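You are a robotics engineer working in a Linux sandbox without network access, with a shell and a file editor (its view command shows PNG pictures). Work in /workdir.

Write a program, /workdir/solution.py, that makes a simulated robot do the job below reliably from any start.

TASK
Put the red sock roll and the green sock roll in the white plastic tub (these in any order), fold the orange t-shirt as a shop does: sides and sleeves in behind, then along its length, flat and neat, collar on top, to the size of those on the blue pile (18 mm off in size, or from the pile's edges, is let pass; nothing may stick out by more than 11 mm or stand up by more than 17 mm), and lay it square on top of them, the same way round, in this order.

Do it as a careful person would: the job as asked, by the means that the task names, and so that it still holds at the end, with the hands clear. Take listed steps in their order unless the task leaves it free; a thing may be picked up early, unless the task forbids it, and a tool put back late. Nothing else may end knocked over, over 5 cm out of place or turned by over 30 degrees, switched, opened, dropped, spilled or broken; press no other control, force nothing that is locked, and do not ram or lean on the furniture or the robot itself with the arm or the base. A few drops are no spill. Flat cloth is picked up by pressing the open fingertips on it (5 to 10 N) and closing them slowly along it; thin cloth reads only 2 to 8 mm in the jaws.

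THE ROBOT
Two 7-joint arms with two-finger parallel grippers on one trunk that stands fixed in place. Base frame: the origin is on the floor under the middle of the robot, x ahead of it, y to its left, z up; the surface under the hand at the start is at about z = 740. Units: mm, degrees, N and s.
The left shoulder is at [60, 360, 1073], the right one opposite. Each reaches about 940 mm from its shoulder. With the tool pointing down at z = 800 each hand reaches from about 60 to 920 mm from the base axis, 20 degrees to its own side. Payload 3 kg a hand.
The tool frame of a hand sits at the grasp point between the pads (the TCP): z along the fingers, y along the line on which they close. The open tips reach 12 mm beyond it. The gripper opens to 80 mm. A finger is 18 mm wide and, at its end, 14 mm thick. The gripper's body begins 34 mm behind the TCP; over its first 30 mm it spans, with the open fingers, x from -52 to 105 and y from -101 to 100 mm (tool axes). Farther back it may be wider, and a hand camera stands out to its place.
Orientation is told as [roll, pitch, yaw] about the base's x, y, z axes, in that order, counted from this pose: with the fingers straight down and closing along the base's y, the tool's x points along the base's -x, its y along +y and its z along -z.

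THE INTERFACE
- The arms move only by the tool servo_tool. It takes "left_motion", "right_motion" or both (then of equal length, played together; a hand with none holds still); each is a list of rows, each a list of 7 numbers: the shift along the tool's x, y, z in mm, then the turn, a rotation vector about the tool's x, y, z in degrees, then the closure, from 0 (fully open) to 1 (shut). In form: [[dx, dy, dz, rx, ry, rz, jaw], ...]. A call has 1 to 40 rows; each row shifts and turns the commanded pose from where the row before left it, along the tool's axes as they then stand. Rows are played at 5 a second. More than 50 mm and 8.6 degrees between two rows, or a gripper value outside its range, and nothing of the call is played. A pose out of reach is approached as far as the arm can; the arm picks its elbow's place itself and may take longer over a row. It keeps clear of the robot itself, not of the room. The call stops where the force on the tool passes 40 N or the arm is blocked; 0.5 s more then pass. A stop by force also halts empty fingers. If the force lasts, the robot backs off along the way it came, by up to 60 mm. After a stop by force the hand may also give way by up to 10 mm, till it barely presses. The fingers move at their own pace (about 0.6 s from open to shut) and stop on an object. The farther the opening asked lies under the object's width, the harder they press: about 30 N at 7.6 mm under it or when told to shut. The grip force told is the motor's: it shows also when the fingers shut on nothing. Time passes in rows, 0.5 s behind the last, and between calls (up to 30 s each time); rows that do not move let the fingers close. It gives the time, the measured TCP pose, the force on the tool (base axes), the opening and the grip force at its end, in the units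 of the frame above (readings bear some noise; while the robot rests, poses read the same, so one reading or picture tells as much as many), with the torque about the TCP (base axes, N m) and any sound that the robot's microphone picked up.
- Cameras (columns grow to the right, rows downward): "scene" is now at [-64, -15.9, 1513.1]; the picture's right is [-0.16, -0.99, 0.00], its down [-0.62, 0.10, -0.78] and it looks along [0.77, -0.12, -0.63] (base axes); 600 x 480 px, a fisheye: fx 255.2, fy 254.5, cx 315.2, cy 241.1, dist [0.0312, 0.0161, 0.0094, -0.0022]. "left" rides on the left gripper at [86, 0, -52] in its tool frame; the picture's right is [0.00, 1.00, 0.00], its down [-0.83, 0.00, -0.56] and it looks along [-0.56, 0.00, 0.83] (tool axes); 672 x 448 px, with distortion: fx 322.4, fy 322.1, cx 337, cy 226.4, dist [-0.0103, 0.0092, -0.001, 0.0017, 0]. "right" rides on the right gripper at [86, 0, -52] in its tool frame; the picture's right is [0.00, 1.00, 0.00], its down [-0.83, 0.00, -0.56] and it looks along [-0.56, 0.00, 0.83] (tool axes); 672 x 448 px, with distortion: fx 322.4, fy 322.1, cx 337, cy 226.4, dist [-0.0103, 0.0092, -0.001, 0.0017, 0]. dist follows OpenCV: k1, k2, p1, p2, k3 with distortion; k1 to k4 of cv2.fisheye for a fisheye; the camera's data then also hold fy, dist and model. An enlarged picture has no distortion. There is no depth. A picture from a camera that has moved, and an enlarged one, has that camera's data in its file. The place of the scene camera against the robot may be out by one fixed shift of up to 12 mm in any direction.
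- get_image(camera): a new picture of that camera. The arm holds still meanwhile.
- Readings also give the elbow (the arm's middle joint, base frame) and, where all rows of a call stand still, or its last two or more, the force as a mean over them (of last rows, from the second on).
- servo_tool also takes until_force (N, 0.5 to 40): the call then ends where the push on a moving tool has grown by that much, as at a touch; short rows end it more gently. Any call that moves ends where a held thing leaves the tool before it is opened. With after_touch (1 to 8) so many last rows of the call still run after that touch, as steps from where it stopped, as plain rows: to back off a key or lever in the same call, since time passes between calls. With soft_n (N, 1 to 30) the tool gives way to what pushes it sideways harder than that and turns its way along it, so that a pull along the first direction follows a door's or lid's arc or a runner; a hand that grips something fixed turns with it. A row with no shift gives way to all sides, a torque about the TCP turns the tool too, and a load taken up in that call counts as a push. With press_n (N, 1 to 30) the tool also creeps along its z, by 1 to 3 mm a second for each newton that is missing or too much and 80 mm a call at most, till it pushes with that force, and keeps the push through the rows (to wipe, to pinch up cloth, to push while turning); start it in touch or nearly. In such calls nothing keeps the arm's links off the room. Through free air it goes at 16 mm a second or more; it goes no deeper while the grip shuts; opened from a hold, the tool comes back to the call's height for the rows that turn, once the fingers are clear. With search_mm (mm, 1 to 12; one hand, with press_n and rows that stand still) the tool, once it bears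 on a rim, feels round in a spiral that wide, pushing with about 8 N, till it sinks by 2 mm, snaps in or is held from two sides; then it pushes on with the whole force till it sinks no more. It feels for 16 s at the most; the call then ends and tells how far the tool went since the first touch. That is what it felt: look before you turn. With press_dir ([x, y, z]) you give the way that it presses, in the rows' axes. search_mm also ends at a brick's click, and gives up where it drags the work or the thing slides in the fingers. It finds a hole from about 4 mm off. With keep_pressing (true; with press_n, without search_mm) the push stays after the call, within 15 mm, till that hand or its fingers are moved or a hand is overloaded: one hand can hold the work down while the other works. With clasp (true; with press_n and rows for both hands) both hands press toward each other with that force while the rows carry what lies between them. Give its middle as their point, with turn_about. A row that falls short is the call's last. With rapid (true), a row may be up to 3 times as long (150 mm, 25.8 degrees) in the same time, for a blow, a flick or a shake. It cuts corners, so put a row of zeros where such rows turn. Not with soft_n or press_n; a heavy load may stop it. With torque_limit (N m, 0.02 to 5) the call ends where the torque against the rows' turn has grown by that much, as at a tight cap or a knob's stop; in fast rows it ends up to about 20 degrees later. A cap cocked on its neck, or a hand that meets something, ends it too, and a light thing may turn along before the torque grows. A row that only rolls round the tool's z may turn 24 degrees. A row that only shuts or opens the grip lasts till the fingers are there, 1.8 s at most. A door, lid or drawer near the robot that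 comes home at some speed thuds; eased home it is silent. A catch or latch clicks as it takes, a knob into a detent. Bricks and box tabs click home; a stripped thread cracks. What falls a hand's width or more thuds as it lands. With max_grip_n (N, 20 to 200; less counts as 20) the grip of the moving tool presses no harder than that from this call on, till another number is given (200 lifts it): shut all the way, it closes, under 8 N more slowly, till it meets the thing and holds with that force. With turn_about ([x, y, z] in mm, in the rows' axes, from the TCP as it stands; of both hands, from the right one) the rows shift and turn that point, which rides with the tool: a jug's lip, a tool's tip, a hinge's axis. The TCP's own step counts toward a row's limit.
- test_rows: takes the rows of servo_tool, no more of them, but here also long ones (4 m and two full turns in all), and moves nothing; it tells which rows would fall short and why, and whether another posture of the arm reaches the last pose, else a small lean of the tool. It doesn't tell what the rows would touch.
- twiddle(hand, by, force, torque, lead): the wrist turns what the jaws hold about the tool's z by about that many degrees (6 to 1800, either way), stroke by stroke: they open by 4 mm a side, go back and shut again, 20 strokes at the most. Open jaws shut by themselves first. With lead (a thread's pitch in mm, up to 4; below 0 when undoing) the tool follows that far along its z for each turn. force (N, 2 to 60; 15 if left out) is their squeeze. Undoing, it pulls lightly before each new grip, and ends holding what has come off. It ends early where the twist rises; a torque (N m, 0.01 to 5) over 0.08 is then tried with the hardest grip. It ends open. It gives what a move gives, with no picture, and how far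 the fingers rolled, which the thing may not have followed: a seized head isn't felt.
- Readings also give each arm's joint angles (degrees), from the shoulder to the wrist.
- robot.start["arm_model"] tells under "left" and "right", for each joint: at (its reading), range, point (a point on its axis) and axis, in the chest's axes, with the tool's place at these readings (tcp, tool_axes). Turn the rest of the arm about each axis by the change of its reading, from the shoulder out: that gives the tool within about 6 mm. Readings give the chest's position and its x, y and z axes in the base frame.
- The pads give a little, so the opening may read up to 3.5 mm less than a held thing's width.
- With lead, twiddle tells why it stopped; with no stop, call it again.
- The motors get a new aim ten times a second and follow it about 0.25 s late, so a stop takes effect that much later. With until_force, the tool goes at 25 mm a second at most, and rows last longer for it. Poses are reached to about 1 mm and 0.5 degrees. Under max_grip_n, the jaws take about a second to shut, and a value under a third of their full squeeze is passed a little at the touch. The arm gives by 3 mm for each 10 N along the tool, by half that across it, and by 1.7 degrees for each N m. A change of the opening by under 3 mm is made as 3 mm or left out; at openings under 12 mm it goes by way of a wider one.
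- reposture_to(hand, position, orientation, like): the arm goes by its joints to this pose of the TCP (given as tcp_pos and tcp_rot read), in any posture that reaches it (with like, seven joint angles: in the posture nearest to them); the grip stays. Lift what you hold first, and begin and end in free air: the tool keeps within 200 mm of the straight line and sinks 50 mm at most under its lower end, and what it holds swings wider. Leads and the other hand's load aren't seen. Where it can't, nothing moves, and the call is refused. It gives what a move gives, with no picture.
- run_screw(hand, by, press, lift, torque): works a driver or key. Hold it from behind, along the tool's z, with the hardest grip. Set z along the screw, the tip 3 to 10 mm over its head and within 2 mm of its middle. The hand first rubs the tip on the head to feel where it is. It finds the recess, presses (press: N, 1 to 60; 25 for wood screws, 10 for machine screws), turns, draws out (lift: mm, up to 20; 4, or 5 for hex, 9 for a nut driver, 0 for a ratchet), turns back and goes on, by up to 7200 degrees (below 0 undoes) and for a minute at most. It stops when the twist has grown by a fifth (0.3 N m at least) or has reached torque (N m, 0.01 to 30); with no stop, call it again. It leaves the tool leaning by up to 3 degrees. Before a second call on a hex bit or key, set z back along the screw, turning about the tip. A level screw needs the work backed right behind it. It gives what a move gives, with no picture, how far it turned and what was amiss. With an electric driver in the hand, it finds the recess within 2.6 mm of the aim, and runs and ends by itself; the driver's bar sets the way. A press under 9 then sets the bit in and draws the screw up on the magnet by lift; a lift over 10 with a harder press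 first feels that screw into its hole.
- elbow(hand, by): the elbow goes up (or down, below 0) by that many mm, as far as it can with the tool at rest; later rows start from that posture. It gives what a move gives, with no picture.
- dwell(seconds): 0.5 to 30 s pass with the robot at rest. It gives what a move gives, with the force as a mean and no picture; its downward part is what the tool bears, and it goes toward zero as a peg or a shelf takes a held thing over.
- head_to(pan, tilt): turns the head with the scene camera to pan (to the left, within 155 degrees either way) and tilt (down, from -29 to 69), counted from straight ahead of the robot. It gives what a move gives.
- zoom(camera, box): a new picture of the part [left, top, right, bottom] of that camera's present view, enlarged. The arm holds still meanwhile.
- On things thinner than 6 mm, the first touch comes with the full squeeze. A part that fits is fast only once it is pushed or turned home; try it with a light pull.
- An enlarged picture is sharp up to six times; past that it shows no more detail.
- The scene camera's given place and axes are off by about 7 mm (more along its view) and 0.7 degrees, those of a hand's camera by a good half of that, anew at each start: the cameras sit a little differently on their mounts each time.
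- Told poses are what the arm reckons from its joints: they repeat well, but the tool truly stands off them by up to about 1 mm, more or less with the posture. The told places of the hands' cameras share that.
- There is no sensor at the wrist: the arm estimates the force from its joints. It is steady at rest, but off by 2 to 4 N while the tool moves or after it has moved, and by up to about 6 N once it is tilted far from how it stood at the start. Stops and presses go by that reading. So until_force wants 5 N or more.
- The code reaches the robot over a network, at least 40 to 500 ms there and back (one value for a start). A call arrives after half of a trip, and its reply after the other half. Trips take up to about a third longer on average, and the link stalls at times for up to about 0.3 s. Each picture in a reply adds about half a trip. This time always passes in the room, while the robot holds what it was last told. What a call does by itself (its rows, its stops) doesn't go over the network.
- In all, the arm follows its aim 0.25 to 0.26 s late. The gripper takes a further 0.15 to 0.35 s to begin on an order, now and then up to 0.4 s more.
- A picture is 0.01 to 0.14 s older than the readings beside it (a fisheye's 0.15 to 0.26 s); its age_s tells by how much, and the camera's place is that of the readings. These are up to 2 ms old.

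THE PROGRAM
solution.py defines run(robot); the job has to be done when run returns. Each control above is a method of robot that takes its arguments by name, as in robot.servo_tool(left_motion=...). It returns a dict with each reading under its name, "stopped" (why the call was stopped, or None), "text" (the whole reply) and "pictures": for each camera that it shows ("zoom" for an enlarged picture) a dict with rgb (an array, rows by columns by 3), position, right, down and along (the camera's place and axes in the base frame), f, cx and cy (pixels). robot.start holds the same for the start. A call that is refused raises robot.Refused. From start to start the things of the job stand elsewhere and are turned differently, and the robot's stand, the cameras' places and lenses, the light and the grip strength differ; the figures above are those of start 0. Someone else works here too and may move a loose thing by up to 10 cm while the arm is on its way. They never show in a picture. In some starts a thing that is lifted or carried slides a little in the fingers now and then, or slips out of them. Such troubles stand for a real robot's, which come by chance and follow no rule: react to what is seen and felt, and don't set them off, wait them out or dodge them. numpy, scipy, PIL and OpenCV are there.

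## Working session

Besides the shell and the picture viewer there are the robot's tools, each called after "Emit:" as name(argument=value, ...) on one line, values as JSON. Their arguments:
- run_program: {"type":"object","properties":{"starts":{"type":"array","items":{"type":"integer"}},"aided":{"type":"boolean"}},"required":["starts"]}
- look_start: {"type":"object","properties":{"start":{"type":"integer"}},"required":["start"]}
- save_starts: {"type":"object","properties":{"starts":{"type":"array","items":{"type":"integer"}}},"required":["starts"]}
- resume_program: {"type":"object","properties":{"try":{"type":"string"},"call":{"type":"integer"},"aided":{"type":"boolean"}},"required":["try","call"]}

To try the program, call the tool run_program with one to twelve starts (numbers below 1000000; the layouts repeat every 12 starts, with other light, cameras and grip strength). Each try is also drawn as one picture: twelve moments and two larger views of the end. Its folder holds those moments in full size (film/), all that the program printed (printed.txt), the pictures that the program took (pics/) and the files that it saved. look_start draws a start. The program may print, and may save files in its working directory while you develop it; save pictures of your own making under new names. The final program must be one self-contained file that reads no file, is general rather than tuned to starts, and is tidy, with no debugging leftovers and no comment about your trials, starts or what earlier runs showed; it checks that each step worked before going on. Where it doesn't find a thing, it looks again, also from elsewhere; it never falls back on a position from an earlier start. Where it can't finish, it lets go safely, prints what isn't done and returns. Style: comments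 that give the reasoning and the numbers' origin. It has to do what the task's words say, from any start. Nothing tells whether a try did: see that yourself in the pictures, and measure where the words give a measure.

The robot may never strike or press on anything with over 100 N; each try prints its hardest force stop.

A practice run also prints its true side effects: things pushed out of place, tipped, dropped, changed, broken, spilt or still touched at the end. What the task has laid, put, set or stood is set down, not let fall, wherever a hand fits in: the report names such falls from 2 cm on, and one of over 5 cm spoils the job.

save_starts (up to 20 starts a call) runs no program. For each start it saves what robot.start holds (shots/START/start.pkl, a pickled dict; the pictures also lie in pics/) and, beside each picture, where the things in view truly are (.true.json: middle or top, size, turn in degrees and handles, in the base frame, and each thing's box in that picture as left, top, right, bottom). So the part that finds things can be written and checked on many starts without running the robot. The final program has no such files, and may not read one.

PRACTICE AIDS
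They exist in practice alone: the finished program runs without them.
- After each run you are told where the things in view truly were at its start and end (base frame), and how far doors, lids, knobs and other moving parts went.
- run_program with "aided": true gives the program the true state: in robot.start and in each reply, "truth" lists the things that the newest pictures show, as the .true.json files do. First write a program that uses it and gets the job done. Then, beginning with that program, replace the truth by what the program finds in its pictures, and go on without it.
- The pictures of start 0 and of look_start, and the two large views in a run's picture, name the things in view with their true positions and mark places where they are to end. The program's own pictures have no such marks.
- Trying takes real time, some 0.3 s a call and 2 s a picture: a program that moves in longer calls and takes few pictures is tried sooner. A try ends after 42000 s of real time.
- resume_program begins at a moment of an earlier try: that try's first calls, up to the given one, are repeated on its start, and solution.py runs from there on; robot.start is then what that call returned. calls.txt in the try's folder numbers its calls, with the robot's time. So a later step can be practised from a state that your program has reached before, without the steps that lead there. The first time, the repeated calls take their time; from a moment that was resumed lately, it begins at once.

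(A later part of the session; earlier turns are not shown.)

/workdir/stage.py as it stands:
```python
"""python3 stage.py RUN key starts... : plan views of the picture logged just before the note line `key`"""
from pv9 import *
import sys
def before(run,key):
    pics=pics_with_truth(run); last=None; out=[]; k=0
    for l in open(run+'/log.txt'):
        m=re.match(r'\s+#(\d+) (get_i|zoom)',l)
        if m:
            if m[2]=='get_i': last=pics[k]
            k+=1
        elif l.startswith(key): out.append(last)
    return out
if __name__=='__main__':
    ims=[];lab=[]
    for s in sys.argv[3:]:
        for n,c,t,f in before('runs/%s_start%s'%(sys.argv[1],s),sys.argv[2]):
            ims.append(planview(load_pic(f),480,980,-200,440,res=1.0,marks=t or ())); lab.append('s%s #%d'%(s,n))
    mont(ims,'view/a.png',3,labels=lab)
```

Emit:
run_program(starts=[0,1,2,3,4,5,6,7,8,9,10,11], aided=true)

```text
start 0: the program ran to its end; ended at 449 s after 179 calls; force stops 1, the hardest at 40 N; side effects: wa tee is still touched; picture: runs/024_start0/film.png
truly, at the start (base frame, mm): red sock roll middle [627.0, -194.0, 762.0], turned -79.0 degrees; tub top [941.0, -318.0, 744.0], turned -84.0 degrees; green sock roll middle [760.0, -197.0, 762.0], turned -99.0 degrees; orange t-shirt middle [735.0, 362.0, 769.0], its own corners (two of the hem, then the upper outer ends) [[723.0, 277.0, 746.0], [768.0, 355.0, 758.0], [633.0, 356.0, 745.0], [806.0, 336.0, 745.0]], the middle of its top edge [659.0, 440.0, 747.0], 19% lying open; folded blue t-shirt middle [698.0, -389.0, 771.0], turned -75.0 degrees; grey laundry basket middle [733.0, 370.0, 770.0], turned -99.0 degrees; folded blue t-shirt middle [705.0, -393.0, 750.0], turned -77.0 degrees
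truly, at the end (base frame, mm): red sock roll middle [935.0, -357.0, 766.0], turned 7.0 degrees; tub top [941.0, -318.0, 744.0], turned -83.0 degrees; green sock roll middle [926.0, -284.0, 766.0], turned 7.0 degrees; orange t-shirt middle [797.0, 30.0, 749.0], its own corners (two of the hem, then the upper outer ends) [[594.0, 132.0, 750.0], [856.0, 334.0, 752.0], [635.0, 53.0, 743.0], [853.0, -174.0, 759.0]], the middle of its top edge [818.0, -159.0, 760.0], 52% lying open; white plastic tub middle [941.0, -318.0, 762.0], turned -83.0 degrees; folded blue t-shirt middle [704.0, -415.0, 750.0], turned -75.0 degrees; folded blue t-shirt middle [696.0, -416.0, 771.0], turned -72.0 degrees

start 1: the program ran to its end; ended at 462 s after 193 calls; force stops 1, the hardest at 40 N; side effects: wa pile was pushed out of place; picture: runs/024_start1/film.png
truly, at the start (base frame, mm): red sock roll middle [669.0, -173.0, 762.0], turned -75.0 degrees; tub top [917.0, -275.0, 744.0], turned -90.0 degrees; green sock roll middle [767.0, -191.0, 762.0], turned -98.0 degrees; orange t-shirt middle [742.0, 318.0, 769.0], its own corners (two of the hem, then the upper outer ends) [[737.0, 233.0, 746.0], [774.0, 314.0, 758.0], [641.0, 304.0, 745.0], [814.0, 297.0, 745.0]], the middle of its top edge [660.0, 390.0, 747.0], 19% lying open; folded blue t-shirt middle [685.0, -374.0, 771.0], turned -83.0 degrees; grey laundry basket middle [739.0, 326.0, 770.0], turned -94.0 degrees; folded blue t-shirt middle [692.0, -378.0, 750.0], turned -86.0 degrees
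truly, at the end (base frame, mm): red sock roll middle [905.0, -236.0, 766.0], turned 0.0 degrees; tub top [916.0, -273.0, 744.0], turned -90.0 degrees; green sock roll middle [905.0, -306.0, 766.0], turned 1.0 degrees; orange t-shirt middle [660.0, -224.0, 796.0], its own corners (two of the hem, then the upper outer ends) [[735.0, -119.0, 810.0], [751.0, -234.0, 795.0], [677.0, -180.0, 800.0], [649.0, -233.0, 786.0]], the middle of its top edge [762.0, -203.0, 795.0], 27% lying open; folded blue t-shirt middle [680.0, -215.0, 771.0], turned -87.0 degrees; folded blue t-shirt middle [687.0, -217.0, 750.0], turned -88.0 degrees; white plastic tub middle [916.0, -273.0, 762.0], turned -90.0 degrees

start 2: the program ran to its end; ended at 415 s after 166 calls; force stops 0; side effects: wa pile was pushed out of place; picture: runs/024_start2/film.png
truly, at the start (base frame, mm): red sock roll middle [624.0, -332.0, 762.0], turned -104.0 degrees; tub top [936.0, -455.0, 744.0], turned -86.0 degrees; green sock roll middle [750.0, -349.0, 762.0], turned -94.0 degrees; orange t-shirt middle [712.0, 191.0, 769.0], its own corners (two of the hem, then the upper outer ends) [[716.0, 105.0, 746.0], [744.0, 190.0, 758.0], [613.0, 165.0, 745.0], [785.0, 178.0, 745.0]], the middle of its top edge [622.0, 253.0, 747.0], 19% lying open; grey laundry basket middle [708.0, 198.0, 770.0], turned -88.0 degrees; folded blue t-shirt middle [683.0, -526.0, 771.0], turned -97.0 degrees; folded blue t-shirt middle [689.0, -532.0, 750.0], turned -100.0 degrees
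truly, at the end (base frame, mm): red sock roll middle [929.0, -498.0, 766.0], turned 1.0 degrees; green sock roll middle [923.0, -417.0, 766.0], turned 4.0 degrees; orange t-shirt middle [660.0, -216.0, 796.0], its own corners (two of the hem, then the upper outer ends) [[777.0, -167.0, 799.0], [776.0, -246.0, 804.0], [681.0, -170.0, 796.0], [666.0, -234.0, 786.0]], the middle of its top edge [761.0, -215.0, 804.0], 26% lying open; folded blue t-shirt middle [681.0, -212.0, 771.0], turned -86.0 degrees; folded blue t-shirt middle [688.0, -217.0, 750.0], turned -88.0 degrees; white plastic tub middle [935.0, -453.0, 762.0], turned -86.0 degrees

start 3: the program ran to its end; ended at 381 s after 169 calls; force stops 0; side effects: wa pile was pushed out of place; picture: runs/024_start3/film.png
truly, at the start (base frame, mm): red sock roll middle [621.0, -221.0, 762.0], turned -62.0 degrees; tub top [927.0, -335.0, 744.0], turned -83.0 degrees; green sock roll middle [744.0, -229.0, 762.0], turned -93.0 degrees; orange t-shirt middle [711.0, 285.0, 769.0], its own corners (two of the hem, then the upper outer ends) [[713.0, 199.0, 746.0], [744.0, 283.0, 758.0], [612.0, 262.0, 745.0], [785.0, 270.0, 745.0]], the middle of its top edge [624.0, 350.0, 747.0], 19% lying open; grey laundry basket middle [708.0, 292.0, 770.0], turned -90.0 degrees; folded blue t-shirt middle [693.0, -427.0, 771.0], turned -89.0 degrees; folded blue t-shirt middle [699.0, -432.0, 750.0], turned -92.0 degrees
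truly, at the end (base frame, mm): red sock roll middle [922.0, -374.0, 766.0], turned 7.0 degrees; green sock roll middle [910.0, -301.0, 766.0], turned 7.0 degrees; orange t-shirt middle [679.0, -225.0, 794.0], its own corners (two of the hem, then the upper outer ends) [[797.0, -180.0, 798.0], [793.0, -267.0, 799.0], [712.0, -174.0, 798.0], [689.0, -213.0, 786.0]], the middle of its top edge [742.0, -233.0, 812.0], 27% lying open; folded blue t-shirt middle [682.0, -217.0, 771.0], turned -86.0 degrees; folded blue t-shirt middle [689.0, -222.0, 750.0], turned -88.0 degrees; white plastic tub middle [926.0, -335.0, 762.0], turned -83.0 degrees

start 4: the program ran to its end; ended at 395 s after 167 calls; force stops 2, the hardest at 40 N; side effects: wa pile was pushed out of place; picture: runs/024_start4/film.png
truly, at the start (base frame, mm): red sock roll middle [613.0, -292.0, 762.0], turned -109.0 degrees; tub top [947.0, -403.0, 744.0], turned -96.0 degrees; green sock roll middle [747.0, -297.0, 762.0], turned -94.0 degrees; orange t-shirt middle [723.0, 261.0, 769.0], its own corners (two of the hem, then the upper outer ends) [[707.0, 177.0, 746.0], [755.0, 253.0, 758.0], [621.0, 259.0, 745.0], [792.0, 232.0, 745.0]], the middle of its top edge [650.0, 342.0, 747.0], 19% lying open; folded blue t-shirt middle [678.0, -482.0, 771.0], turned -95.0 degrees; folded blue t-shirt middle [684.0, -488.0, 750.0], turned -98.0 degrees; grey laundry basket middle [721.0, 269.0, 770.0], turned -101.0 degrees
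truly, at the end (base frame, mm): red sock roll middle [945.0, -368.0, 766.0], turned -7.0 degrees; tub top [947.0, -404.0, 744.0], turned -96.0 degrees; green sock roll middle [931.0, -437.0, 766.0], turned -6.0 degrees; orange t-shirt middle [651.0, -228.0, 795.0], its own corners (two of the hem, then the upper outer ends) [[743.0, -148.0, 818.0], [768.0, -253.0, 795.0], [663.0, -186.0, 793.0], [651.0, -236.0, 786.0]], the middle of its top edge [748.0, -218.0, 808.0], 27% lying open; folded blue t-shirt middle [678.0, -215.0, 771.0], turned -86.0 degrees; folded blue t-shirt middle [684.0, -220.0, 750.0], turned -88.0 degrees; white plastic tub middle [947.0, -404.0, 762.0], turned -96.0 degrees

start 5: the program ran to its end; ended at 381 s after 166 calls; force stops 0; side effects: wa pile was pushed out of place; picture: runs/024_start5/film.png
truly, at the start (base frame, mm): red sock roll middle [625.0, -230.0, 762.0], turned -109.0 degrees; tub top [920.0, -368.0, 744.0], turned -102.0 degrees; green sock roll middle [771.0, -240.0, 762.0], turned -78.0 degrees; orange t-shirt middle [737.0, 255.0, 769.0], its own corners (two of the hem, then the upper outer ends) [[726.0, 170.0, 746.0], [769.0, 248.0, 758.0], [635.0, 247.0, 745.0], [807.0, 229.0, 745.0]], the middle of its top edge [660.0, 332.0, 747.0], 19% lying open; grey laundry basket middle [734.0, 263.0, 770.0], turned -98.0 degrees; folded blue t-shirt middle [683.0, -414.0, 771.0], turned -87.0 degrees; folded blue t-shirt middle [690.0, -419.0, 750.0], turned -90.0 degrees
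truly, at the end (base frame, mm): red sock roll middle [922.0, -332.0, 766.0], turned -12.0 degrees; tub top [919.0, -370.0, 744.0], turned -102.0 degrees; green sock roll middle [901.0, -404.0, 766.0], turned -12.0 degrees; orange t-shirt middle [657.0, -223.0, 793.0], its own corners (two of the hem, then the upper outer ends) [[768.0, -162.0, 793.0], [778.0, -261.0, 795.0], [669.0, -178.0, 801.0], [672.0, -226.0, 786.0]], the middle of its top edge [770.0, -223.0, 788.0], 29% lying open; folded blue t-shirt middle [679.0, -215.0, 771.0], turned -85.0 degrees; folded blue t-shirt middle [686.0, -220.0, 750.0], turned -88.0 degrees; white plastic tub middle [919.0, -370.0, 762.0], turned -102.0 degrees

start 6: the program ran to its end; ended at 445 s after 160 calls; force stops 0; side effects: wa pile was pushed out of place; wa tee is still touched; picture: runs/024_start6/film.png
truly, at the start (base frame, mm): red sock roll middle [637.0, -39.0, 762.0], turned -91.0 degrees; tub top [935.0, -177.0, 744.0], turned -83.0 degrees; green sock roll middle [760.0, -32.0, 762.0], turned -113.0 degrees; orange t-shirt middle [716.0, 459.0, 769.0], its own corners (two of the hem, then the upper outer ends) [[712.0, 373.0, 746.0], [749.0, 455.0, 758.0], [615.0, 442.0, 745.0], [788.0, 439.0, 745.0]], the middle of its top edge [633.0, 529.0, 747.0], 19% lying open; folded blue t-shirt middle [699.0, -215.0, 771.0], turned -89.0 degrees; folded blue t-shirt middle [705.0, -220.0, 750.0], turned -91.0 degrees; grey laundry basket middle [713.0, 466.0, 770.0], turned -93.0 degrees
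truly, at the end (base frame, mm): red sock roll middle [922.0, -141.0, 766.0], turned 8.0 degrees; tub top [935.0, -177.0, 744.0], turned -83.0 degrees; green sock roll middle [939.0, -210.0, 766.0], turned 6.0 degrees; orange t-shirt middle [788.0, 41.0, 752.0], its own corners (two of the hem, then the upper outer ends) [[596.0, 186.0, 742.0], [861.0, 307.0, 812.0], [667.0, 59.0, 752.0], [698.0, -177.0, 741.0]], the middle of its top edge [803.0, -148.0, 753.0], 51% lying open; grey laundry basket middle [1059.0, 460.0, 770.0], turned -90.0 degrees

start 7: the program ran to its end; ended at 473 s after 189 calls; force stops 0; side effects: wa pile was pushed out of place; picture: runs/024_start7/film.png
truly, at the start (base frame, mm): red sock roll middle [656.0, -175.0, 762.0], turned -72.0 degrees; tub top [940.0, -283.0, 744.0], turned -90.0 degrees; green sock roll middle [746.0, -181.0, 762.0], turned -96.0 degrees; orange t-shirt middle [736.0, 309.0, 769.0], its own corners (two of the hem, then the upper outer ends) [[728.0, 224.0, 746.0], [769.0, 304.0, 758.0], [635.0, 298.0, 745.0], [808.0, 286.0, 745.0]], the middle of its top edge [657.0, 384.0, 747.0], 19% lying open; grey laundry basket middle [734.0, 317.0, 770.0], turned -96.0 degrees; folded blue t-shirt middle [698.0, -394.0, 771.0], turned -82.0 degrees; folded blue t-shirt middle [705.0, -399.0, 750.0], turned -85.0 degrees
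truly, at the end (base frame, mm): red sock roll middle [930.0, -244.0, 766.0], turned -2.0 degrees; tub top [940.0, -285.0, 744.0], turned -89.0 degrees; green sock roll middle [930.0, -319.0, 766.0], turned 2.0 degrees; orange t-shirt middle [671.0, -218.0, 796.0], its own corners (two of the hem, then the upper outer ends) [[788.0, -158.0, 803.0], [781.0, -272.0, 788.0], [698.0, -174.0, 801.0], [669.0, -216.0, 786.0]], the middle of its top edge [725.0, -222.0, 800.0], 28% lying open; folded blue t-shirt middle [682.0, -217.0, 771.0], turned -86.0 degrees; folded blue t-shirt middle [689.0, -220.0, 750.0], turned -88.0 degrees; white plastic tub middle [940.0, -285.0, 762.0], turned -89.0 degrees

start 8: the program ran to its end; ended at 389 s after 175 calls; force stops 0; side effects: wa pile was pushed out of place; picture: runs/024_start8/film.png
truly, at the start (base frame, mm): red sock roll middle [635.0, -121.0, 762.0], turned -111.0 degrees; tub top [943.0, -264.0, 744.0], turned -96.0 degrees; green sock roll middle [737.0, -150.0, 762.0], turned -106.0 degrees; orange t-shirt middle [738.0, 391.0, 769.0], its own corners (two of the hem, then the upper outer ends) [[744.0, 305.0, 746.0], [771.0, 391.0, 758.0], [640.0, 363.0, 745.0], [813.0, 379.0, 745.0]], the middle of its top edge [648.0, 452.0, 747.0], 19% lying open; folded blue t-shirt middle [699.0, -315.0, 771.0], turned -89.0 degrees; folded blue t-shirt middle [705.0, -320.0, 750.0], turned -91.0 degrees; grey laundry basket middle [735.0, 398.0, 770.0], turned -87.0 degrees
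truly, at the end (base frame, mm): red sock roll middle [939.0, -228.0, 766.0], turned -5.0 degrees; tub top [943.0, -264.0, 744.0], turned -95.0 degrees; green sock roll middle [929.0, -298.0, 766.0], turned -5.0 degrees; orange t-shirt middle [664.0, -207.0, 794.0], its own corners (two of the hem, then the upper outer ends) [[788.0, -146.0, 792.0], [770.0, -266.0, 805.0], [689.0, -159.0, 799.0], [684.0, -234.0, 787.0]], the middle of its top edge [770.0, -201.0, 797.0], 27% lying open; folded blue t-shirt middle [685.0, -200.0, 771.0], turned -86.0 degrees; folded blue t-shirt middle [691.0, -202.0, 750.0], turned -88.0 degrees; white plastic tub middle [943.0, -264.0, 762.0], turned -95.0 degrees

start 9: the program ran to its end; ended at 505 s after 190 calls; force stops 1, the hardest at 40 N; side effects: wa tee is still touched; picture: runs/024_start9/film.png
truly, at the start (base frame, mm): red sock roll middle [640.0, -228.0, 762.0], turned -105.0 degrees; tub top [937.0, -328.0, 744.0], turned -93.0 degrees; green sock roll middle [754.0, -268.0, 762.0], turned -98.0 degrees; orange t-shirt middle [724.0, 301.0, 769.0], its own corners (two of the hem, then the upper outer ends) [[732.0, 216.0, 746.0], [756.0, 302.0, 758.0], [626.0, 271.0, 745.0], [798.0, 292.0, 745.0]], the middle of its top edge [631.0, 360.0, 747.0], 19% lying open; grey laundry basket middle [720.0, 309.0, 770.0], turned -85.0 degrees; folded blue t-shirt middle [698.0, -431.0, 771.0], turned -88.0 degrees; folded blue t-shirt middle [705.0, -437.0, 750.0], turned -90.0 degrees
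truly, at the end (base frame, mm): red sock roll middle [930.0, -292.0, 766.0], turned -3.0 degrees; tub top [936.0, -330.0, 744.0], turned -92.0 degrees; green sock roll middle [927.0, -365.0, 766.0], turned -2.0 degrees; orange t-shirt middle [612.0, -293.0, 890.0], its own corners (two of the hem, then the upper outer ends) [[591.0, -310.0, 1007.0], [606.0, -360.0, 919.0], [614.0, -282.0, 962.0], [645.0, -286.0, 916.0]], the middle of its top edge [600.0, -336.0, 990.0], 9% lying open; folded blue t-shirt middle [691.0, -428.0, 771.0], turned -86.0 degrees; folded blue t-shirt middle [696.0, -429.0, 750.0], turned -87.0 degrees; white plastic tub middle [936.0, -330.0, 762.0], turned -92.0 degrees

start 10: the program ran to its end; ended at 429 s after 175 calls; force stops 0; side effects: wa pile was pushed out of place; picture: runs/024_start10/film.png
truly, at the start (base frame, mm): red sock roll middle [655.0, -141.0, 762.0], turned -112.0 degrees; tub top [909.0, -249.0, 744.0], turned -92.0 degrees; green sock roll middle [777.0, -132.0, 762.0], turned -106.0 degrees; orange t-shirt middle [724.0, 407.0, 769.0], its own corners (two of the hem, then the upper outer ends) [[737.0, 322.0, 746.0], [756.0, 410.0, 758.0], [628.0, 370.0, 745.0], [799.0, 402.0, 745.0]], the middle of its top edge [628.0, 458.0, 747.0], 19% lying open; grey laundry basket middle [719.0, 414.0, 770.0], turned -81.0 degrees
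truly, at the end (base frame, mm): red sock roll middle [904.0, -212.0, 766.0], turned 0.0 degrees; tub top [908.0, -252.0, 744.0], turned -91.0 degrees; green sock roll middle [900.0, -286.0, 766.0], turned -1.0 degrees; orange t-shirt middle [661.0, -201.0, 796.0], its own corners (two of the hem, then the upper outer ends) [[712.0, -142.0, 821.0], [737.0, -245.0, 826.0], [679.0, -161.0, 798.0], [679.0, -214.0, 786.0]], the middle of its top edge [699.0, -217.0, 817.0], 25% lying open; folded blue t-shirt middle [673.0, -203.0, 771.0], turned -86.0 degrees; folded blue t-shirt middle [680.0, -205.0, 750.0], turned -88.0 degrees; white plastic tub middle [908.0, -252.0, 762.0], turned -91.0 degrees

start 11: the program ran to its end; ended at 579 s after 219 calls; force stops 3, the hardest at 40 N; side effects: wa tee is still touched; picture: runs/024_start11/film.png
truly, at the start (base frame, mm): red sock roll middle [615.0, -332.0, 762.0], turned -116.0 degrees; tub top [941.0, -440.0, 744.0], turned -83.0 degrees; green sock roll middle [757.0, -322.0, 762.0], turned -107.0 degrees; orange t-shirt middle [723.0, 219.0, 769.0], its own corners (two of the hem, then the upper outer ends) [[718.0, 133.0, 746.0], [755.0, 215.0, 758.0], [622.0, 203.0, 745.0], [795.0, 199.0, 745.0]], the middle of its top edge [640.0, 290.0, 747.0], 19% lying open; grey laundry basket middle [720.0, 227.0, 770.0], turned -94.0 degrees; folded blue t-shirt middle [681.0, -510.0, 771.0], turned -89.0 degrees; folded blue t-shirt middle [688.0, -515.0, 750.0], turned -91.0 degrees
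truly, at the end (base frame, mm): red sock roll middle [927.0, -402.0, 766.0], turned -173.0 degrees; tub top [940.0, -437.0, 744.0], turned -83.0 degrees; green sock roll middle [940.0, -477.0, 766.0], turned 10.0 degrees; orange t-shirt middle [719.0, 29.0, 1118.0], its own corners (two of the hem, then the upper outer ends) [[722.0, 286.0, 1176.0], [730.0, 269.0, 1092.0], [729.0, -40.0, 972.0], [670.0, -62.0, 1027.0]], the middle of its top edge [720.0, -230.0, 1160.0], 22% lying open
```

```bash
cd /workdir && for n in 0 1 2 3 4 5 6 7 8 9 10 11; do echo "== $n"; grep -v "^ *[0-9]* *\(servo\|get_image\|zoom\|test_rows\|reposture\|head_to\|dwell\)" runs/024_start$n/log.txt | grep -E "^(variant|strip|collar|neat|pile|packet|behind|stacked|square|stereo|STRICT|CUTOFF|Not|not|Trouble|again|Again)" | cut -c1-220; done
```

```text
== 0
variant 0 112.0 210.0 hem 36.0 end 58.0 2.0 release 40.0 24.0 0.0
CUTOFF
== 1
variant 1 116.0 207.0 hem 36.0 end 46.0 2.0 release 25.0 30.0 0.0
strip [[654.7  69.8] 91.2 481x223] [-108.0, -108.0] [107.0, 108.0] [215.0, 216.0] [239.0, 238.0, 238.0, 237.0, 237.0, 237.0, 236.0, 236.0, 235.0]
collar [[658.  -10.5] 90.0 m0.0]
collar [[658. -12.] 90.0 m0.0]
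neat [[666.2 114.7] 90.0 246x225] [246.0, 236.0] [225.0, 222.0] 9.75 7.5
pile [[ 677.9 -215.2] 3.2 231x206] [[ 679.5 -215.2] 3.0 230x206]
packet [[666.8 115.3] 90.9 245x226] [-112.0, -108.0] [105.0, 114.0] [218.0, 222.0] [[-118.0, 121.0], [-121.0, 119.0], [-110.0, 122.0], [-114.0, 122.0], [-108.0, 121.0]] [-11.0, -127.0]
behind 0.895
behind 0.0
packet [[682.3  90.6] 91.7 243x226] [-112.0, -111.0] [107.0, 112.0] [218.0, 223.0] [[-106.0, 118.0], [-115.0, 117.0], [-100.0, 120.0], [-113.0, 120.0], [-92.0, 121.0]] [-27.0, -102.0]
behind 0.0
behind 0.0
stacked [[ 673.1 -228.7] 3.9 236x221] [[ 678.3 -215.2] 3.3 231x206] 95.0
square 14.486 0.083
neat [[ 673.1 -228.7] 3.9 236x221] [236.0, 223.0] [221.0, 213.0] 11.563 15.867
STRICT the folded shirt's edges are not straight
neat [[ 673.1 -228.7] 3.9 236x221] [236.0, 223.0] [221.0, 213.0] 11.563 15.867
stacked [[ 673.9 -228.7] 3.9 237x221] [[ 678.4 -215.2] 3.3 231x206] 92.0
stereo [[ 673.9 -228.7] 3.9 237x221] [14.0, 24.0, 30.0, 34.0, 60.0] 63.351 [776.0, -311.0] [96.0, -89.0]
CUTOFF
== 2
variant 2 112.0 210.0 hem 36.0 end 46.0 -10.0 release 45.0 32.0 18.0
strip [[661.6  51.7] 91.2 487x227] [-112.0, -110.0] [112.0, 99.0] [224.0, 209.0] [240.0, 239.0, 239.0, 238.0, 237.0, 237.0, 236.0, 237.0, 240.0]
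collar [[663.2 -10.5] 90.0 m0.0]
collar [[663.2 -10.5] 90.0 m0.0]
neat [[664.  114.4] 91.8 249x225] [249.0, 235.0] [225.0, 222.0] 11.596 13.775
STRICT the folded shirt's edges are not straight
neat [[664.  114.4] 91.8 249x225] [249.0, 235.0] [225.0, 222.0] 11.596 13.775
pile [[ 679.4 -213.3] 4.6 232x209] [[ 681.2 -215. ] 3.0 231x209]
packet [[663.9 114.3] 91.7 249x225] [-110.0, -110.0] [111.0, 110.0] [220.0, 219.0] [[-108.0, 119.0], [-119.0, 121.0], [-109.0, 124.0], [-124.0, 120.0], [-109.0, 118.0]] [-4.0, -125.0]
behind 0.0
behind 0.0
stacked [[ 672.2 -218.2] 0.0 231x231] [[ 680.1 -213.2] 4.6 232x209] 307.0
square 17.922 0.097
neat [[ 672.2 -218.2] 0.0 231x231] [231.0, 222.0] [231.0, 220.0] 6.0 16.5
STRICT the shirt is not folded to the pile's size
neat [[ 672.2 -218.2] 0.0 231x231] [231.0, 222.0] [231.0, 220.0] 6.0 16.5
STRICT the shirt does not lie square on the pile
stacked [[ 673.6 -218.8] 3.2 235x225] [[ 680.1 -213.2] 4.6 232x209] 258.0
stereo [[ 673.6 -218.8] 3.2 235x225] [17.0, 25.0, 35.0, 40.0, 43.0] 53.51 [752.0, -110.0] [84.0, 104.0]
CUTOFF
== 3
variant 3 116.0 207.0 hem 36.0 end 68.0 2.0 release 40.0 24.0 0.0
strip [[655.7  53.3] 91.8 489x228] [-112.0, -105.0] [103.0, 105.0] [215.0, 209.0] [243.0, 242.0, 237.0, 236.0, 236.0, 235.0, 234.0, 237.0, 239.0]
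collar [[666.2 -18. ] 90.0 m0.0]
collar [[666.2 -16.5] 90.0 m0.0]
neat [[664.3 112.3] 91.6 253x227] [253.0, 242.0] [227.0, 218.0] 9.913 15.036
STRICT the shirt is not folded to the pile's size
neat [[664.3 112.3] 91.6 253x227] [253.0, 242.0] [227.0, 218.0] 9.913 15.036
pile [[ 680.4 -218.8] 5.4 231x209] [[ 684.  -220.9] 3.0 232x209]
packet [[664.4 113.1] 91.6 252x227] [-115.0, -100.0] [113.0, 106.0] [228.0, 206.0] [[-102.0, 124.0], [-117.0, 123.0], [-114.0, 125.0], [-126.0, 119.0], [-113.0, 117.0]] [-2.0, -130.0]
behind 0.0
behind 0.0
stacked [[ 686.3 -221.4] 2.7 234x228] [[ 680.4 -218.8] 5.4 231x209] 0.0
square 11.366 0.098
neat [[ 686.3 -221.4] 2.7 234x228] [234.0, 228.0] [228.0, 220.0] 4.245 17.502
stacked [[ 686.2 -221.6] 2.6 233x227] [[ 680.4 -218.8] 5.4 231x209] 5.0
stereo [[ 686.2 -221.6] 2.6 233x227] [14.0, 25.0, 31.0, 37.0, 46.0] 64.356 [752.0, -114.0] [70.0, 105.0]
CUTOFF
== 4
variant 4 116.0 207.0 hem 36.0 end 58.0 2.0 release 25.0 30.0 0.0
strip [[659.5  51.4] 91.5 486x226] [-111.0, -106.0] [109.0, 105.0] [221.0, 212.0] [241.0, 237.0, 237.0, 236.0, 236.0, 235.0, 235.0, 236.0, 236.0]
collar [[665.5 -10.5] 90.0 m0.0]
collar [[665.5 -12. ] 90.0 m0.0]
neat [[666.6 113.1] 92.5 241x224] [241.0, 233.0] [224.0, 219.0] 7.097 7.493
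pile [[ 675.2 -217.2] 4.3 232x209] [[ 675.5 -216.6] 3.0 231x209]
packet [[666.  112.9] 92.9 242x224] [-112.0, -107.0] [110.0, 106.0] [222.0, 213.0] [[-111.0, 116.0], [-119.0, 119.0], [-109.0, 121.0], [-120.0, 119.0], [-108.0, 115.0]] [-7.0, -125.0]
behind 0.0
behind 0.0
stacked [[ 665.9 -229. ] 6.6 236x230] [[ 675.9 -217.2] 4.3 232x209] 1049.0
square 15.762 0.092
neat [[ 665.9 -229. ] 6.6 236x230] [236.0, 216.0] [230.0, 225.0] 17.738 14.385
STRICT the shirt is not folded to the pile's size
neat [[ 665.9 -229. ] 6.6 236x230] [236.0, 216.0] [230.0, 225.0] 17.738 14.385
STRICT the shirt does not lie square on the pile
stacked [[ 665.7 -229.2] 6.3 236x230] [[ 675.9 -217.2] 4.3 232x209] 1042.0
stereo [[ 665.7 -229.2] 6.3 236x230] [17.0, 26.0, 34.0, 37.0, 57.0] 65.25 [563.0, -305.0] [-110.0, -64.0]
CUTOFF
== 5
variant 5 112.0 210.0 hem 36.0 end 46.0 2.0 release 45.0 32.0 18.0
strip [[657.7  55.1] 91.5 485x230] [-113.0, -110.0] [108.0, 103.0] [220.0, 213.0] [239.0, 238.0, 239.0, 239.0, 238.0, 239.0, 240.0, 240.0, 241.0]
collar [[656.5 -15. ] 90.0 m0.0]
collar [[656.5 -15. ] 90.0 m0.0]
neat [[658.8 111.8] 90.0 255x225] [255.0, 242.0] [225.0, 221.0] 10.5 13.5
STRICT the shirt is not folded to the pile's size
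neat [[658.8 111.8] 90.0 255x225] [255.0, 242.0] [225.0, 221.0] 10.5 13.5
pile [[ 676.8 -216.5] 5.8 232x209] [[ 680.7 -219.2] 3.0 231x208]
packet [[659.5 112.5] 90.0 253x226] [-114.0, -106.0] [111.0, 110.0] [225.0, 216.0] [[-104.0, 121.0], [-116.0, 124.0], [-115.0, 125.0], [-124.0, 124.0], [-115.0, 122.0]] [-3.0, -127.0]
behind 0.0
behind 0.0
stacked [[ 665.3 -219. ] 4.5 235x225] [[ 676.8 -216.5] 5.8 232x209] 376.0
square 14.369 0.096
neat [[ 665.3 -219. ] 4.5 235x225] [235.0, 226.0] [225.0, 222.0] 7.29 10.433
stacked [[ 665.6 -219.6] 4.2 235x224] [[ 676.8 -216.5] 5.8 232x209] 395.0
stereo [[ 665.6 -219.6] 4.2 235x224] [13.0, 22.0, 26.0, 30.0, 43.0] 62.308 [742.0, -110.0] [84.0, 104.0]
CUTOFF
== 6
variant 6 116.0 207.0 hem 36.0 end 46.0 -10.0 release 40.0 24.0 0.0
CUTOFF
== 7
variant 7 112.0 210.0 hem 36.0 end 68.0 2.0 release 25.0 30.0 0.0
strip [[656.1  61.3] 93.0 486x231] [-115.0, -101.0] [110.0, 113.0] [224.0, 214.0] [241.0, 238.0, 237.0, 236.0, 235.0, 234.0, 233.0, 232.0, 231.0]
collar [[656.5 -15. ] 90.0 m0.0]
collar [[656.5 -15. ] 90.0 m0.0]
neat [[658.6 113.1] 91.2 254x229] [254.0, 241.0] [229.0, 225.0] 11.936 22.859
STRICT the shirt is not folded to the pile's size
neat [[658.6 113.1] 91.2 254x229] [254.0, 241.0] [229.0, 225.0] 11.936 22.859
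pile [[ 679.6 -219. ] 5.0 231x206] [[ 684.  -218.4] 3.0 231x207]
packet [[658.5 113.7] 91.2 252x229] [-113.0, -112.0] [114.0, 110.0] [226.0, 222.0] [[-100.0, 124.0], [-121.0, 124.0], [-113.0, 126.0], [-125.0, 121.0], [-114.0, 119.0]] [-5.0, -129.0]
behind 0.0
behind 0.0
stacked [[ 683.5 -222. ] 0.0 236x230] [[ 679.6 -219. ] 5.0 231x206] 0.0
square 14.054 0.054
neat [[ 683.5 -222. ] 0.0 236x230] [236.0, 231.0] [230.0, 223.0] 3.75 15.0
stacked [[ 682.8 -221.2] 0.0 234x231] [[ 679.6 -219. ] 5.0 231x206] 0.0
stereo [[ 682.8 -221.2] 0.0 234x231] [17.0, 27.0, 37.0, 42.0, 47.0] 62.977 [750.0, -115.0] [67.0, 106.0]
CUTOFF
== 8
variant 8 112.0 210.0 hem 46.0 end 58.0 2.0 release 45.0 32.0 18.0
strip [[658.9  78.4] 91.2 483x225] [-109.0, -109.0] [109.0, 106.0] [217.0, 215.0] [239.0, 239.0, 238.0, 237.0, 237.0, 236.0, 237.0, 236.0, 237.0]
collar [[660.2   4.5] 90.0 m0.0]
collar [[660.2   3. ] 90.0 m0.0]
neat [[666.5 129.6] 89.2 250x226] [250.0, 238.0] [226.0, 219.0] 9.749 9.312
pile [[ 683.4 -202.4] 4.8 232x207] [[ 685.5 -200.4] 3.0 231x207]
packet [[667.2 129. ] 89.2 249x225] [-111.0, -108.0] [108.0, 105.0] [219.0, 213.0] [[-107.0, 117.0], [-125.0, 118.0], [-112.0, 124.0], [-122.0, 123.0], [-109.0, 122.0]] [-5.0, -126.0]
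behind 0.0
behind 0.0
stacked [[ 673.7 -204.5] 1.6 242x221] [[ 683.4 -202.4] 4.8 232x207] 189.0
square 16.154 0.099
neat [[ 673.7 -204.5] 1.6 242x221] [242.0, 226.0] [221.0, 214.0] 9.476 11.558
STRICT the shirt does not lie square on the pile
stacked [[ 673.6 -203.9] 1.3 241x221] [[ 683.4 -202.4] 4.8 232x207] 189.0
stereo [[ 673.6 -203.9] 1.3 241x221] [13.0, 21.0, 27.0, 35.0, 38.0] 38.823 [616.0, -146.0] [-57.0, 60.0]
CUTOFF
== 9
variant 9 116.0 207.0 hem 46.0 end 46.0 2.0 release 40.0 24.0 0.0
strip [[659.3  49.7] 91.3 492x224] [-109.0, -108.0] [106.0, 110.0] [215.0, 218.0] [244.0, 242.0, 234.0, 233.0, 232.0, 230.0, 229.0, 229.0, 228.0]
collar [[679.8   9. ] 90.0 m0.0]
collar [[679.8   9. ] 90.0 m0.0]
neat [[682.3 134.2] 91.2 248x226] [248.0, 236.0] [226.0, 220.0] 9.365 4.882
pile [[ 681.1 -194.3] 5.4 230x207] [[ 685.5 -194.8] 3.0 230x208]
packet [[682.3 132.8] 91.0 248x227] [-106.0, -110.0] [112.0, 110.0] [218.0, 220.0] [[-110.0, 120.0], [-121.0, 124.0], [-111.0, 121.0], [-123.0, 122.0], [-109.0, 122.0]] [-5.0, -124.0]
CUTOFF
== 10
variant 10 112.0 210.0 hem 46.0 end 46.0 -10.0 release 25.0 30.0 0.0
strip [[659.3  84.7] 91.8 484x225] [-111.0, -106.0] [109.0, 103.0] [220.0, 209.0] [240.0, 240.0, 237.0, 238.0, 237.0, 236.0, 237.0, 238.0, 239.0]
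collar [[669.2   1.5] 90.0 m0.0]
collar [[669.2   1.5] 90.0 m0.0]
neat [[670.8 129.4] 90.8 250x223] [250.0, 237.0] [223.0, 219.0] 8.947 12.551
pile [[ 671.5 -203.5] 4.8 232x206] [[ 671.5 -202. ] 3.0 229x207]
packet [[669.7 129.2] 91.6 251x223] [-111.0, -105.0] [111.0, 108.0] [222.0, 212.0] [[-101.0, 118.0], [-116.0, 121.0], [-112.0, 125.0], [-126.0, 119.0], [-113.0, 115.0]] [-4.0, -128.0]
behind 0.0
behind 0.0
stacked [[ 662.5 -200.6] 0.9 215x224] [[ 671.5 -203.5] 4.8 232x206] 986.0
square 16.558 0.093
neat [[ 662.5 -200.6] 0.9 215x224] [215.0, 201.0] [224.0, 221.0] 9.854 11.87
STRICT the shirt is not folded to the pile's size
neat [[ 662.5 -200.6] 0.9 215x224] [215.0, 201.0] [224.0, 221.0] 9.854 11.87
STRICT the shirt does not lie square on the pile
stacked [[ 662.5 -200.6] 0.9 215x224] [[ 671.5 -203.5] 4.8 232x206] 960.0
stereo [[ 662.5 -200.6] 0.9 215x224] [19.0, 30.0, 37.0, 48.0, 62.0] 65.661 [760.0, -116.0] [99.0, 83.0]
CUTOFF
== 11
variant 11 116.0 207.0 hem 46.0 end 68.0 2.0 release 45.0 32.0 18.0
strip [[656.   50.1] 90.4 488x222] [-107.0, -110.0] [108.0, 108.0] [215.0, 218.0] [242.0, 241.0, 236.0, 235.0, 233.0, 233.0, 232.0, 232.0, 234.0]
collar [[668.5  12. ] 90.0 m0.0]
collar [[668.5  12. ] 90.0 m0.0]
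neat [[672.7 138.1] 91.4 248x224] [248.0, 235.0] [224.0, 221.0] 10.863 12.362
pile [[ 675.9 -189.8] 3.7 231x209] [[ 678.1 -192.4] 3.0 232x209]
packet [[673.2 138.2] 91.4 248x225] [-110.0, -109.0] [109.0, 110.0] [219.0, 219.0] [[-99.0, 120.0], [-123.0, 121.0], [-110.0, 122.0], [-122.0, 119.0], [-111.0, 117.0]] [-8.0, -126.0]
CUTOFF
```

```bash
cd /workdir && cat pk.py && cat src/i_fold.py
```

```text
"""python3 pk.py RUN key index x0 x1 y0 y1 res z starts... : close plans of the picture before a note"""
from stage import *
from packet import fixed, line
run0,key,idx=sys.argv[1],sys.argv[2],int(sys.argv[3]); x0,x1,y0,y1,res,z=map(float,sys.argv[4:10])
ims=[];lab=[]
for s in sys.argv[10:]:
    run='runs/%s_start%s'%(run0,s); b=before(run,key)
    if len(b)>idx and b:
        n,c,t,f=b[idx]; tz=re.search(r'top (\d+)',line(run,n))
        ims.append(planview(fixed(run,f,n),x0,x1,y0,y1,z=z,res=res,marks=t or ())); lab.append('s%s #%d top %s'%(s,n,tz[1] if tz else ''))
mont(ims,'view/a.png',4 if len(ims)>6 else 3,labels=lab)


# ---------------------------------------------------------------- folding
# The shirt lies face down along the table, collar to the right, with its far side folded in.
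# The near side is folded in too, then the hem is laid on the shoulders, so the sleeves stay flat.
# Held by both corners of its open end, the packet cannot come undone: it is turned over onto the pile.

WIDTH = 210.0                                 # the pile's shirts look 205 to 215 mm wide
PACKET = 238.0                                # and 228 to 244 mm long
SIZE_PLAY, STICK_OUT = 15.0, 11.0             # of the task's 18 mm, 3 are left for errors of measuring
INSET = 18.0                                  # the near fold lies this far inside the table's edge
LOOP = 9.0                                    # cloth that goes into the round of a fold
SIDE_DEPTH, SIDE_PINCH, SIDE_STROKE = 12.0, 30.0, 20.0
APART = 178.0                                 # least distance at which the arms pass each other
STANCE = {"left": (0.0, 0.0, 20.0), "right": (8.0, -6.0, 27.0)}
FAR_POSTURE, NEAR_POSTURE = [10, 40, 10, 88, -20, 40, -160], [0, 10, 0, 145, -25, -5, 25]    # elbows up and out
CANT = 3.0
HEM_PINCH, HEM_OUT, HEM_STROKE, HEM_SHORT, HEM_LIFT = 36.0, 2.0, 25.0, 8.0, 200.0
END_PINCH, END_OUT, END_STROKE, END_HEIGHT, END_CANT = 58.0, 2.0, 40.0, 24.0, 0.0
ROOM = 85.0


def fold_near_side(cell, sight, top, hem):
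    """Draw the shirt in by its near cuff and hem corner, and lay that side over.

    Each hand gathers the edge into a ridge that runs along the fold, which unfolds when it is let go.
    """
    span = (60.0, LENGTH - 20)
    fold = top.at(np.c_[sight.edge(top, 1, *span), span])
    lie = Lie(fold[0], bearing(fold[1] - fold[0]))
    grips = {"right": top.at((SIDE_DEPTH + 4 - CUFF[0][0], CUFF[0][1] + 3)), "left": hem.at((SIDE_DEPTH - HALF_WIDTH, LENGTH - 11))}
    for grip in grips.values():               # the outer finger has to come down on the table
        grip[0] = max(grip[0], cell.front + 5 + SIDE_PINCH / 2)
    aside, down = (dict(zip(grips, v)) for v in lie.pattern(list(grips.values())).T)
    flap = {h: -aside[h] - SIDE_PINCH / 2 - WIDTH for h in HANDS}     # from the fold to the inner finger
    note("far fold", top.pattern(fold[0]), hem.pattern(fold[1]), lie, flap["right"], flap["left"], grips["right"])
    if not (95 < flap["right"] < 170 and 20 < flap["left"] < 85):
        raise Trouble("the far side is not folded as it should be")
    pinch(cell, plies=2, **{h: pinch_pose(cell, h, grips[h], lie.turn - 180 * (h == "left"), SIDE_PINCH) for h in HANDS})
    held = {h: cell.arms.at(h) for h in HANDS}

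    def at(share, rise, speed):
        return {**{h: pose((cell.front + INSET - flap[h] + share * (2 * flap[h] - LOOP), cell.hem - 11 - down["left"] + down[h]),
                           TABLE + 14 + 6 * share + rise * (flap[h] - 14), p[3] + 90 - lie.turn, SHUT) for h, p in held.items()}, "speed": speed}

    # The arc stays a tenth inside the circle about the fold, so that the rest of the shirt is not pulled.
    end = at(1, 0, 18)
    carry(cell, {h: changed(p, z=TABLE + 14) for h, p in held.items()}, at(0, 0, 26),
          at(0.12, 0.55, 30), at(0.5, 0.85, 30), at(0.85, 0.55, 30), end, *lay_off(end, heading(0), SIDE_STROKE))


def pinch_end(cell, far, sight, lie, sides, end, opening, beyond, plies):
    """Pinch both corners of the right (0) or left (1) end of the folded shirt, the hand far behind the other.

    The outer fingers come down beyond the edge. Returns the poses, and how much cloth lies past the
    inner fingers. The arms pass each other only with their cameras turned away from each other, if the
    far hand leans no more than its reach needs and the near one leans back.
    """
    arms, inward = cell.arms, 1 - 2 * end
    asides = np.mean(sides) + np.array([0.5, -0.5]) * max(APART, sides[1] - sides[0] - 36)
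    grips = {}
    for hand, aside, turn, least in zip((far, OTHER[far]), asides, STANCE[far], (0.0, STANCE[far][2])):
        spot = lie.at((aside, sight.ends(lie, np.clip(aside, sides[0] + 20, sides[1] - 20))[end] + inward * (opening / 2 - beyond)))
        turn += lie.turn - 90
        # A small cant brings the outer finger down to the table while the inner one is on the cloth.
        # A leaning finger touches with its rear corner.
        poses = [touching(pose(spot + min(tilt, 8) * heading(turn), TABLE, turn - 180 * SIDE[hand] * (hand == far), opening,
                               inward * CANT * across(heading(turn)) + tilt * heading(turn))) for tilt in np.arange(least, 36.0)]
        grips[hand] = next((p for p in poses if wrist_distance(hand, p) <= WRIST_REACH - 7), poses[-1])
    ready = {h: changed(p, xy=p[:2] + (0, 150 * SIDE[h]), z=CLEAR + 60) for h, p in grips.items()}
    for hand in sorted(HANDS, key=lambda h: -SIDE[h] * ready[h][1]):
        arms.reposture(hand, ready[hand], FAR_POSTURE if hand == far else NEAR_POSTURE)
    arms.must(ready)
    arms.raise_elbows()
    used = pinch(cell, plies, **grips)
    return {h: arms.at(h) for h in HANDS}, {h: (opening + used[h]) / 2 - beyond for h in HANDS}


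def lengthwise(sight):
    """The box round a folded shirt that lies along the table, and a lie at its middle."""
    box = box_round(sight.points, TABLE).turned_like(90.0)
    return box, Lie(box.middle, box.turn)


def shifted(held, before, after, places, **leg):
    """A leg that takes hands, held on a lie before, to places (aside, down, z) on the lie after, turned with it."""
    turn = after.turn - before.turn
    return {**{h: pose(after.at(places[h][:2]), places[h][2], p[3] + turn, SHUT, p[4] * heading(turn) + p[5] * across(heading(turn)))
               for h, p in held.items()}, **leg}


def see_collar(cell, guess, sides_in_view):
    """The lie of the strip's collar end, which the far hand's camera sees past the hem that it holds."""
    sight = Sight(cell.picture("left"), TABLE + 4, cell.front - 20)
    aside, down = guess.pattern(sight.points).T
    tips = np.sort(down[np.abs(aside) < 80])[3] - GRID
    band = aside[(down > tips + 40) & (down < tips + 70) & (np.abs(aside) < 135)]
    return Lie(guess.at((np.percentile(band, [0.5, 99.5]).mean() if sides_in_view else 0.0, tips)), guess.turn)


def fold_in_half(cell, leeway):
    """Take the hem and lay it on the shoulders."""
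    sight = look(cell, "left", cell.hem - 150, TABLE + 8)
    box, lie = lengthwise(sight)
    near, far = (sight.edge(lie, side, -200.0, 220.0) for side in (-1, 1))
    note("strip", box, near, far, far - near, [sight.ends(lie, aside)[1] for aside in range(-80, 81, 20)])
    if np.abs(far - near - WIDTH).max() > 20 + leeway or box.width > WIDTH + 35 + leeway or abs(box.length - LENGTH - 6) > 20 + leeway:
        raise Trouble("the sides are not folded as they should be")
    held, bites = pinch_end(cell, "left", sight, lie, (near[1], far[1]), 1, HEM_PINCH, HEM_OUT, 4)
    asides = {h: lie.pattern(p[:2])[0] - (near[1] + far[1]) / 2 for h, p in held.items()}
    # The cloth in the pinch unfolds forward when it is let go, and the opening hand draws it on by about 0.4 of its stroke.
    ends = {h: HEM_SHORT + bites[h] + 8 + 0.42 * HEM_STROKE for h in HANDS}

    def at(collar, back, height, speed):
        return shifted(held, lie, collar, {h: (asides[h], ends[h] + back, TABLE + height) for h in HANDS}, speed=speed)

    # Lifted high and to the left, the hem draws the strip along, which makes room for the pile.
    collar = Lie((cell.front + INSET + WIDTH / 2 + 2, 0.0), 90.0)
    first = {**{h: changed(p, z=TABLE + 30) for h, p in held.items()}, "speed": 16}
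    held["right"][4] += 5                     # higher up, the near hand needs more lean to pass the far arm
    # On a low arch the stiff strip would push its own collar along.
    carry(cell, first, at(collar, 290, 100, 34), at(collar, 300, HEM_LIFT, 34), at(collar, 215, 205, 38), at(collar, 120, 178, 38))
    collar = see_collar(cell, collar, True)
    note("collar", collar)
    carry(cell, at(collar, 45, 115, 34))
    collar = see_collar(cell, collar, False)
    note("collar", collar)
    end = at(collar, 0, 24, 22)
    carry(cell, at(collar, 10, 58, 30), end, *lay_off(end, -heading(collar.turn), HEM_STROKE))
    cell.rest()
    return collar


def check_packet(sight, box, leeway):
    """The folded shirt has the pile's size, and nothing sticks out of it."""
    sides = sight.sides(box)
    usual = np.median(sides, axis=1)
    lengths, widths = np.array([box.length, usual[0] + usual[2]]), np.array([box.width, usual[1] + usual[3]])
    out = (np.array([box.length, box.width] * 2) / 2 - usual).max()
    note("neat", box, lengths, widths, out, (usual - sides.min(1)).max())
    if np.abs(lengths - PACKET).max() > SIZE_PLAY + leeway or np.abs(widths - WIDTH - 6).max() > SIZE_PLAY + 2 + leeway:
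        raise Trouble("the shirt is not folded to the pile's size")
    if out > STICK_OUT + leeway or (usual - sides.min(1)).max() > 22 + leeway:
        raise Trouble("the folded shirt's edges are not straight")


def see_packet(cell, collar):
    sight = Sight(cell.view_down("left", collar.at((0.0, 70.0)), TABLE + 40), TABLE + 12, cell.front - 20)
    return sight, *lengthwise(sight)


# ---------------------------------------------------------------- stacking

def bring_pile(cell, collar):
    """Push the pile to within the left hand's reach, but leave room for the hands at the packet's open end."""
    cell.travel(left=cell.parked("left"))
    pile = cell.find("pile", "right")
    goal = pile.moved((min(pile.middle[0], cell.front + 155), collar.origin[1] - ROOM - 15 - pile.width / 2), 3.0)
    cell.slide_pile("pile", goal, 16.0)
    note("pile", cell.boxes["pile"], goal)
    cell.rest()


def left_behind(cell, hand, lie, spot):
    """Whether the hand's camera sees cloth on the table just outside of the spot that it has lifted."""
    picture = cell.picture(hand)
    flat = lie.at(lie.pattern(spot) + np.mgrid[-6:37:3.0, -22:0:3.0].reshape(2, -1).T * (SIDE[hand], 1))
    columns, rows = project(picture, np.c_[flat, np.full(len(flat), TABLE + 3)])
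    share = map_coordinates(coloured(picture, "orange"), [rows, columns], order=1).mean()
    note("behind", share)
    return share > 0.15


def turn_onto_pile(cell, collar):
    """Take the packet by the corners of its open end, and turn it over onto the pile."""
    for deeper in (0.0, 14.0, None):
        if deeper is None:
            raise Trouble("the shoulders do not come up with the hem")
        sight, box, lie = see_packet(cell, collar)
        near, far = (sight.edge(lie, side, -90.0, 90.0) for side in (-1, 1))
        note("packet", box, near, far, far - near, [sight.ends(lie, a) for a in (-85, -57, 0, 57, 85)], lie.pattern(collar.origin))
        held, bites = pinch_end(cell, "right", sight, lie, (near[0], far[0]), 0, END_PINCH + deeper, END_OUT, 4)
        middle = lie.at(((near[0] + far[0]) / 2, np.mean([lie.pattern(p[:2])[1] for p in held.values()])))
        asides = {h: Lie(middle, lie.turn).pattern(p[:2])[0] for h, p in held.items()}

        def lifted(xy, turned, height, speed):
            return shifted(held, lie, Lie(xy, lie.turn - turned), {h: (asides[h], 0.0, TABLE + height) for h in HANDS}, speed=speed)

        # The hands begin to turn as they rise, since the arms would meet higher up.
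        onward = heading(lie.turn)
        carry(cell, {**{h: changed(p, z=TABLE + 25) for h, p in held.items()}, "speed": 14}, lifted(middle + 34 * onward, 11, 95, 26))
        if not any([left_behind(cell, h, lie, held[h][:2]) for h in HANDS]):
            break
        back = lifted(middle + (END_PINCH / 2 + 16) * onward, 0, 24, 20)
        carry(cell, back, *lay_off(back, -onward, HEM_STROKE))
        cell.rest()
    pile = cell.boxes["pile"]
    goal = Lie(pile.middle, pile.turn)
    hang = box.length - np.mean(list(bites.values()))
    ends = {h: box.length / 2 - bites[h] - 8 - 0.3 * END_STROKE for h in HANDS}
    top = pile.top - TABLE + hang + 22

    def laying(back, height, speed):
        leg = shifted(held, lie, goal, {h: (asides[h], ends[h] - back * hang, pile.top + max(height * hang, END_HEIGHT)) for h in HANDS}, speed=speed)
        cant = (CANT + END_CANT * (1 - height)) * heading(goal.turn)
        return {**leg, **{h: changed(leg[h], lean=leg[h][4:6] - cant) for h in HANDS}}

    # The fold comes down 20 mm short of its place, and is drawn there while the hands still bear most of the weight.
    # The rest of the way is that of a hanging chain that is laid down without sliding.
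    carry(cell, lifted(middle + 25 * onward, 33, 170, 32), lifted(middle - 10 * onward, 55, top, 32),
          lifted(goal.at((0.0, -box.length / 2 - 20)), lie.turn - goal.turn, top, 30))
    end = laying(0, 0, 18)
    carry(cell, laying(1.04, 0.97, 20), laying(0.74, 0.86, 30), laying(0.41, 0.65, 30), laying(0.2, 0.43, 30), laying(0.065, 0.24, 24),
          end, *lay_off(end, heading(goal.turn), END_STROKE))
    cell.rest()


def see_stack(cell):
    """A sight of the shirt on the pile, its box, and the pile's box.

    The shirt hides most of the pile, which is taken to have moved just as far as its bare parts ask.
    """
    pile = cell.boxes["pile"]
    picture = cell.view_down("right", pile.middle, pile.top + 40)
    blue = coloured(picture, "blue")
    cloth = np.maximum(blue, cv2.dilate(coloured(picture, "orange"), np.ones((5, 5))))
    bare = points_of(opened((plan(picture, pile.top - 5, blue) > 0.5) & (plan(picture, TABLE + 10, cloth) > 0.5), 3))
    bare = bare[pile.gap(bare) < 130]
    if len(bare) > 20:
        rim = cv2.convexHull(bare.astype(np.float32))[:, 0]
        by = least_squares(lambda k: np.r_[np.maximum(pile.moved(pile.middle + k[:2], pile.turn + k[2]).gap(rim), 0), k * (0.15, 0.15, 0.4)], np.zeros(3)).x
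        pile = cell.boxes["pile"] = pile.moved(pile.middle + by[:2], pile.turn + by[2])
    sight = Sight(picture, pile.top + 14, 0.0)
    box = box_round(sight.points, pile.top).turned_like(pile.turn)
    note("stacked", box, pile, len(bare))
    return sight, box, pile


def off_square(box, pile):
    """How far the worst corner of the folded shirt lies from its place, along or across the pile."""
    return np.abs(np.subtract(pile.local(box.corners()), pile.local(box.moved(pile.middle, pile.turn).corners()))).max()


def check_stack(cell, leeway):
    sight, box, pile = see_stack(cell)
    end = Lie(box.middle, box.turn)
    ring = max(sight.ring(Lie(end.at((aside, box.length / 2 - 5)), box.turn + 180)) for aside in (-12, 0, 12))
    note("square", off_square(box, pile), ring)
    check_packet(sight, box, leeway)
    if off_square(box, pile) > SIZE_PLAY + leeway:
        raise Trouble("the shirt does not lie square on the pile")
    if ring < FRONT_RING and not leeway:
        raise Trouble("the collar does not lie flat on top")
```

```bash
cd /workdir && python3 pk.py 024 stacked 0 530 830 -370 -70 0.7 795 1 2 3 4 5 7 8 10
```

```text
(no output)
```

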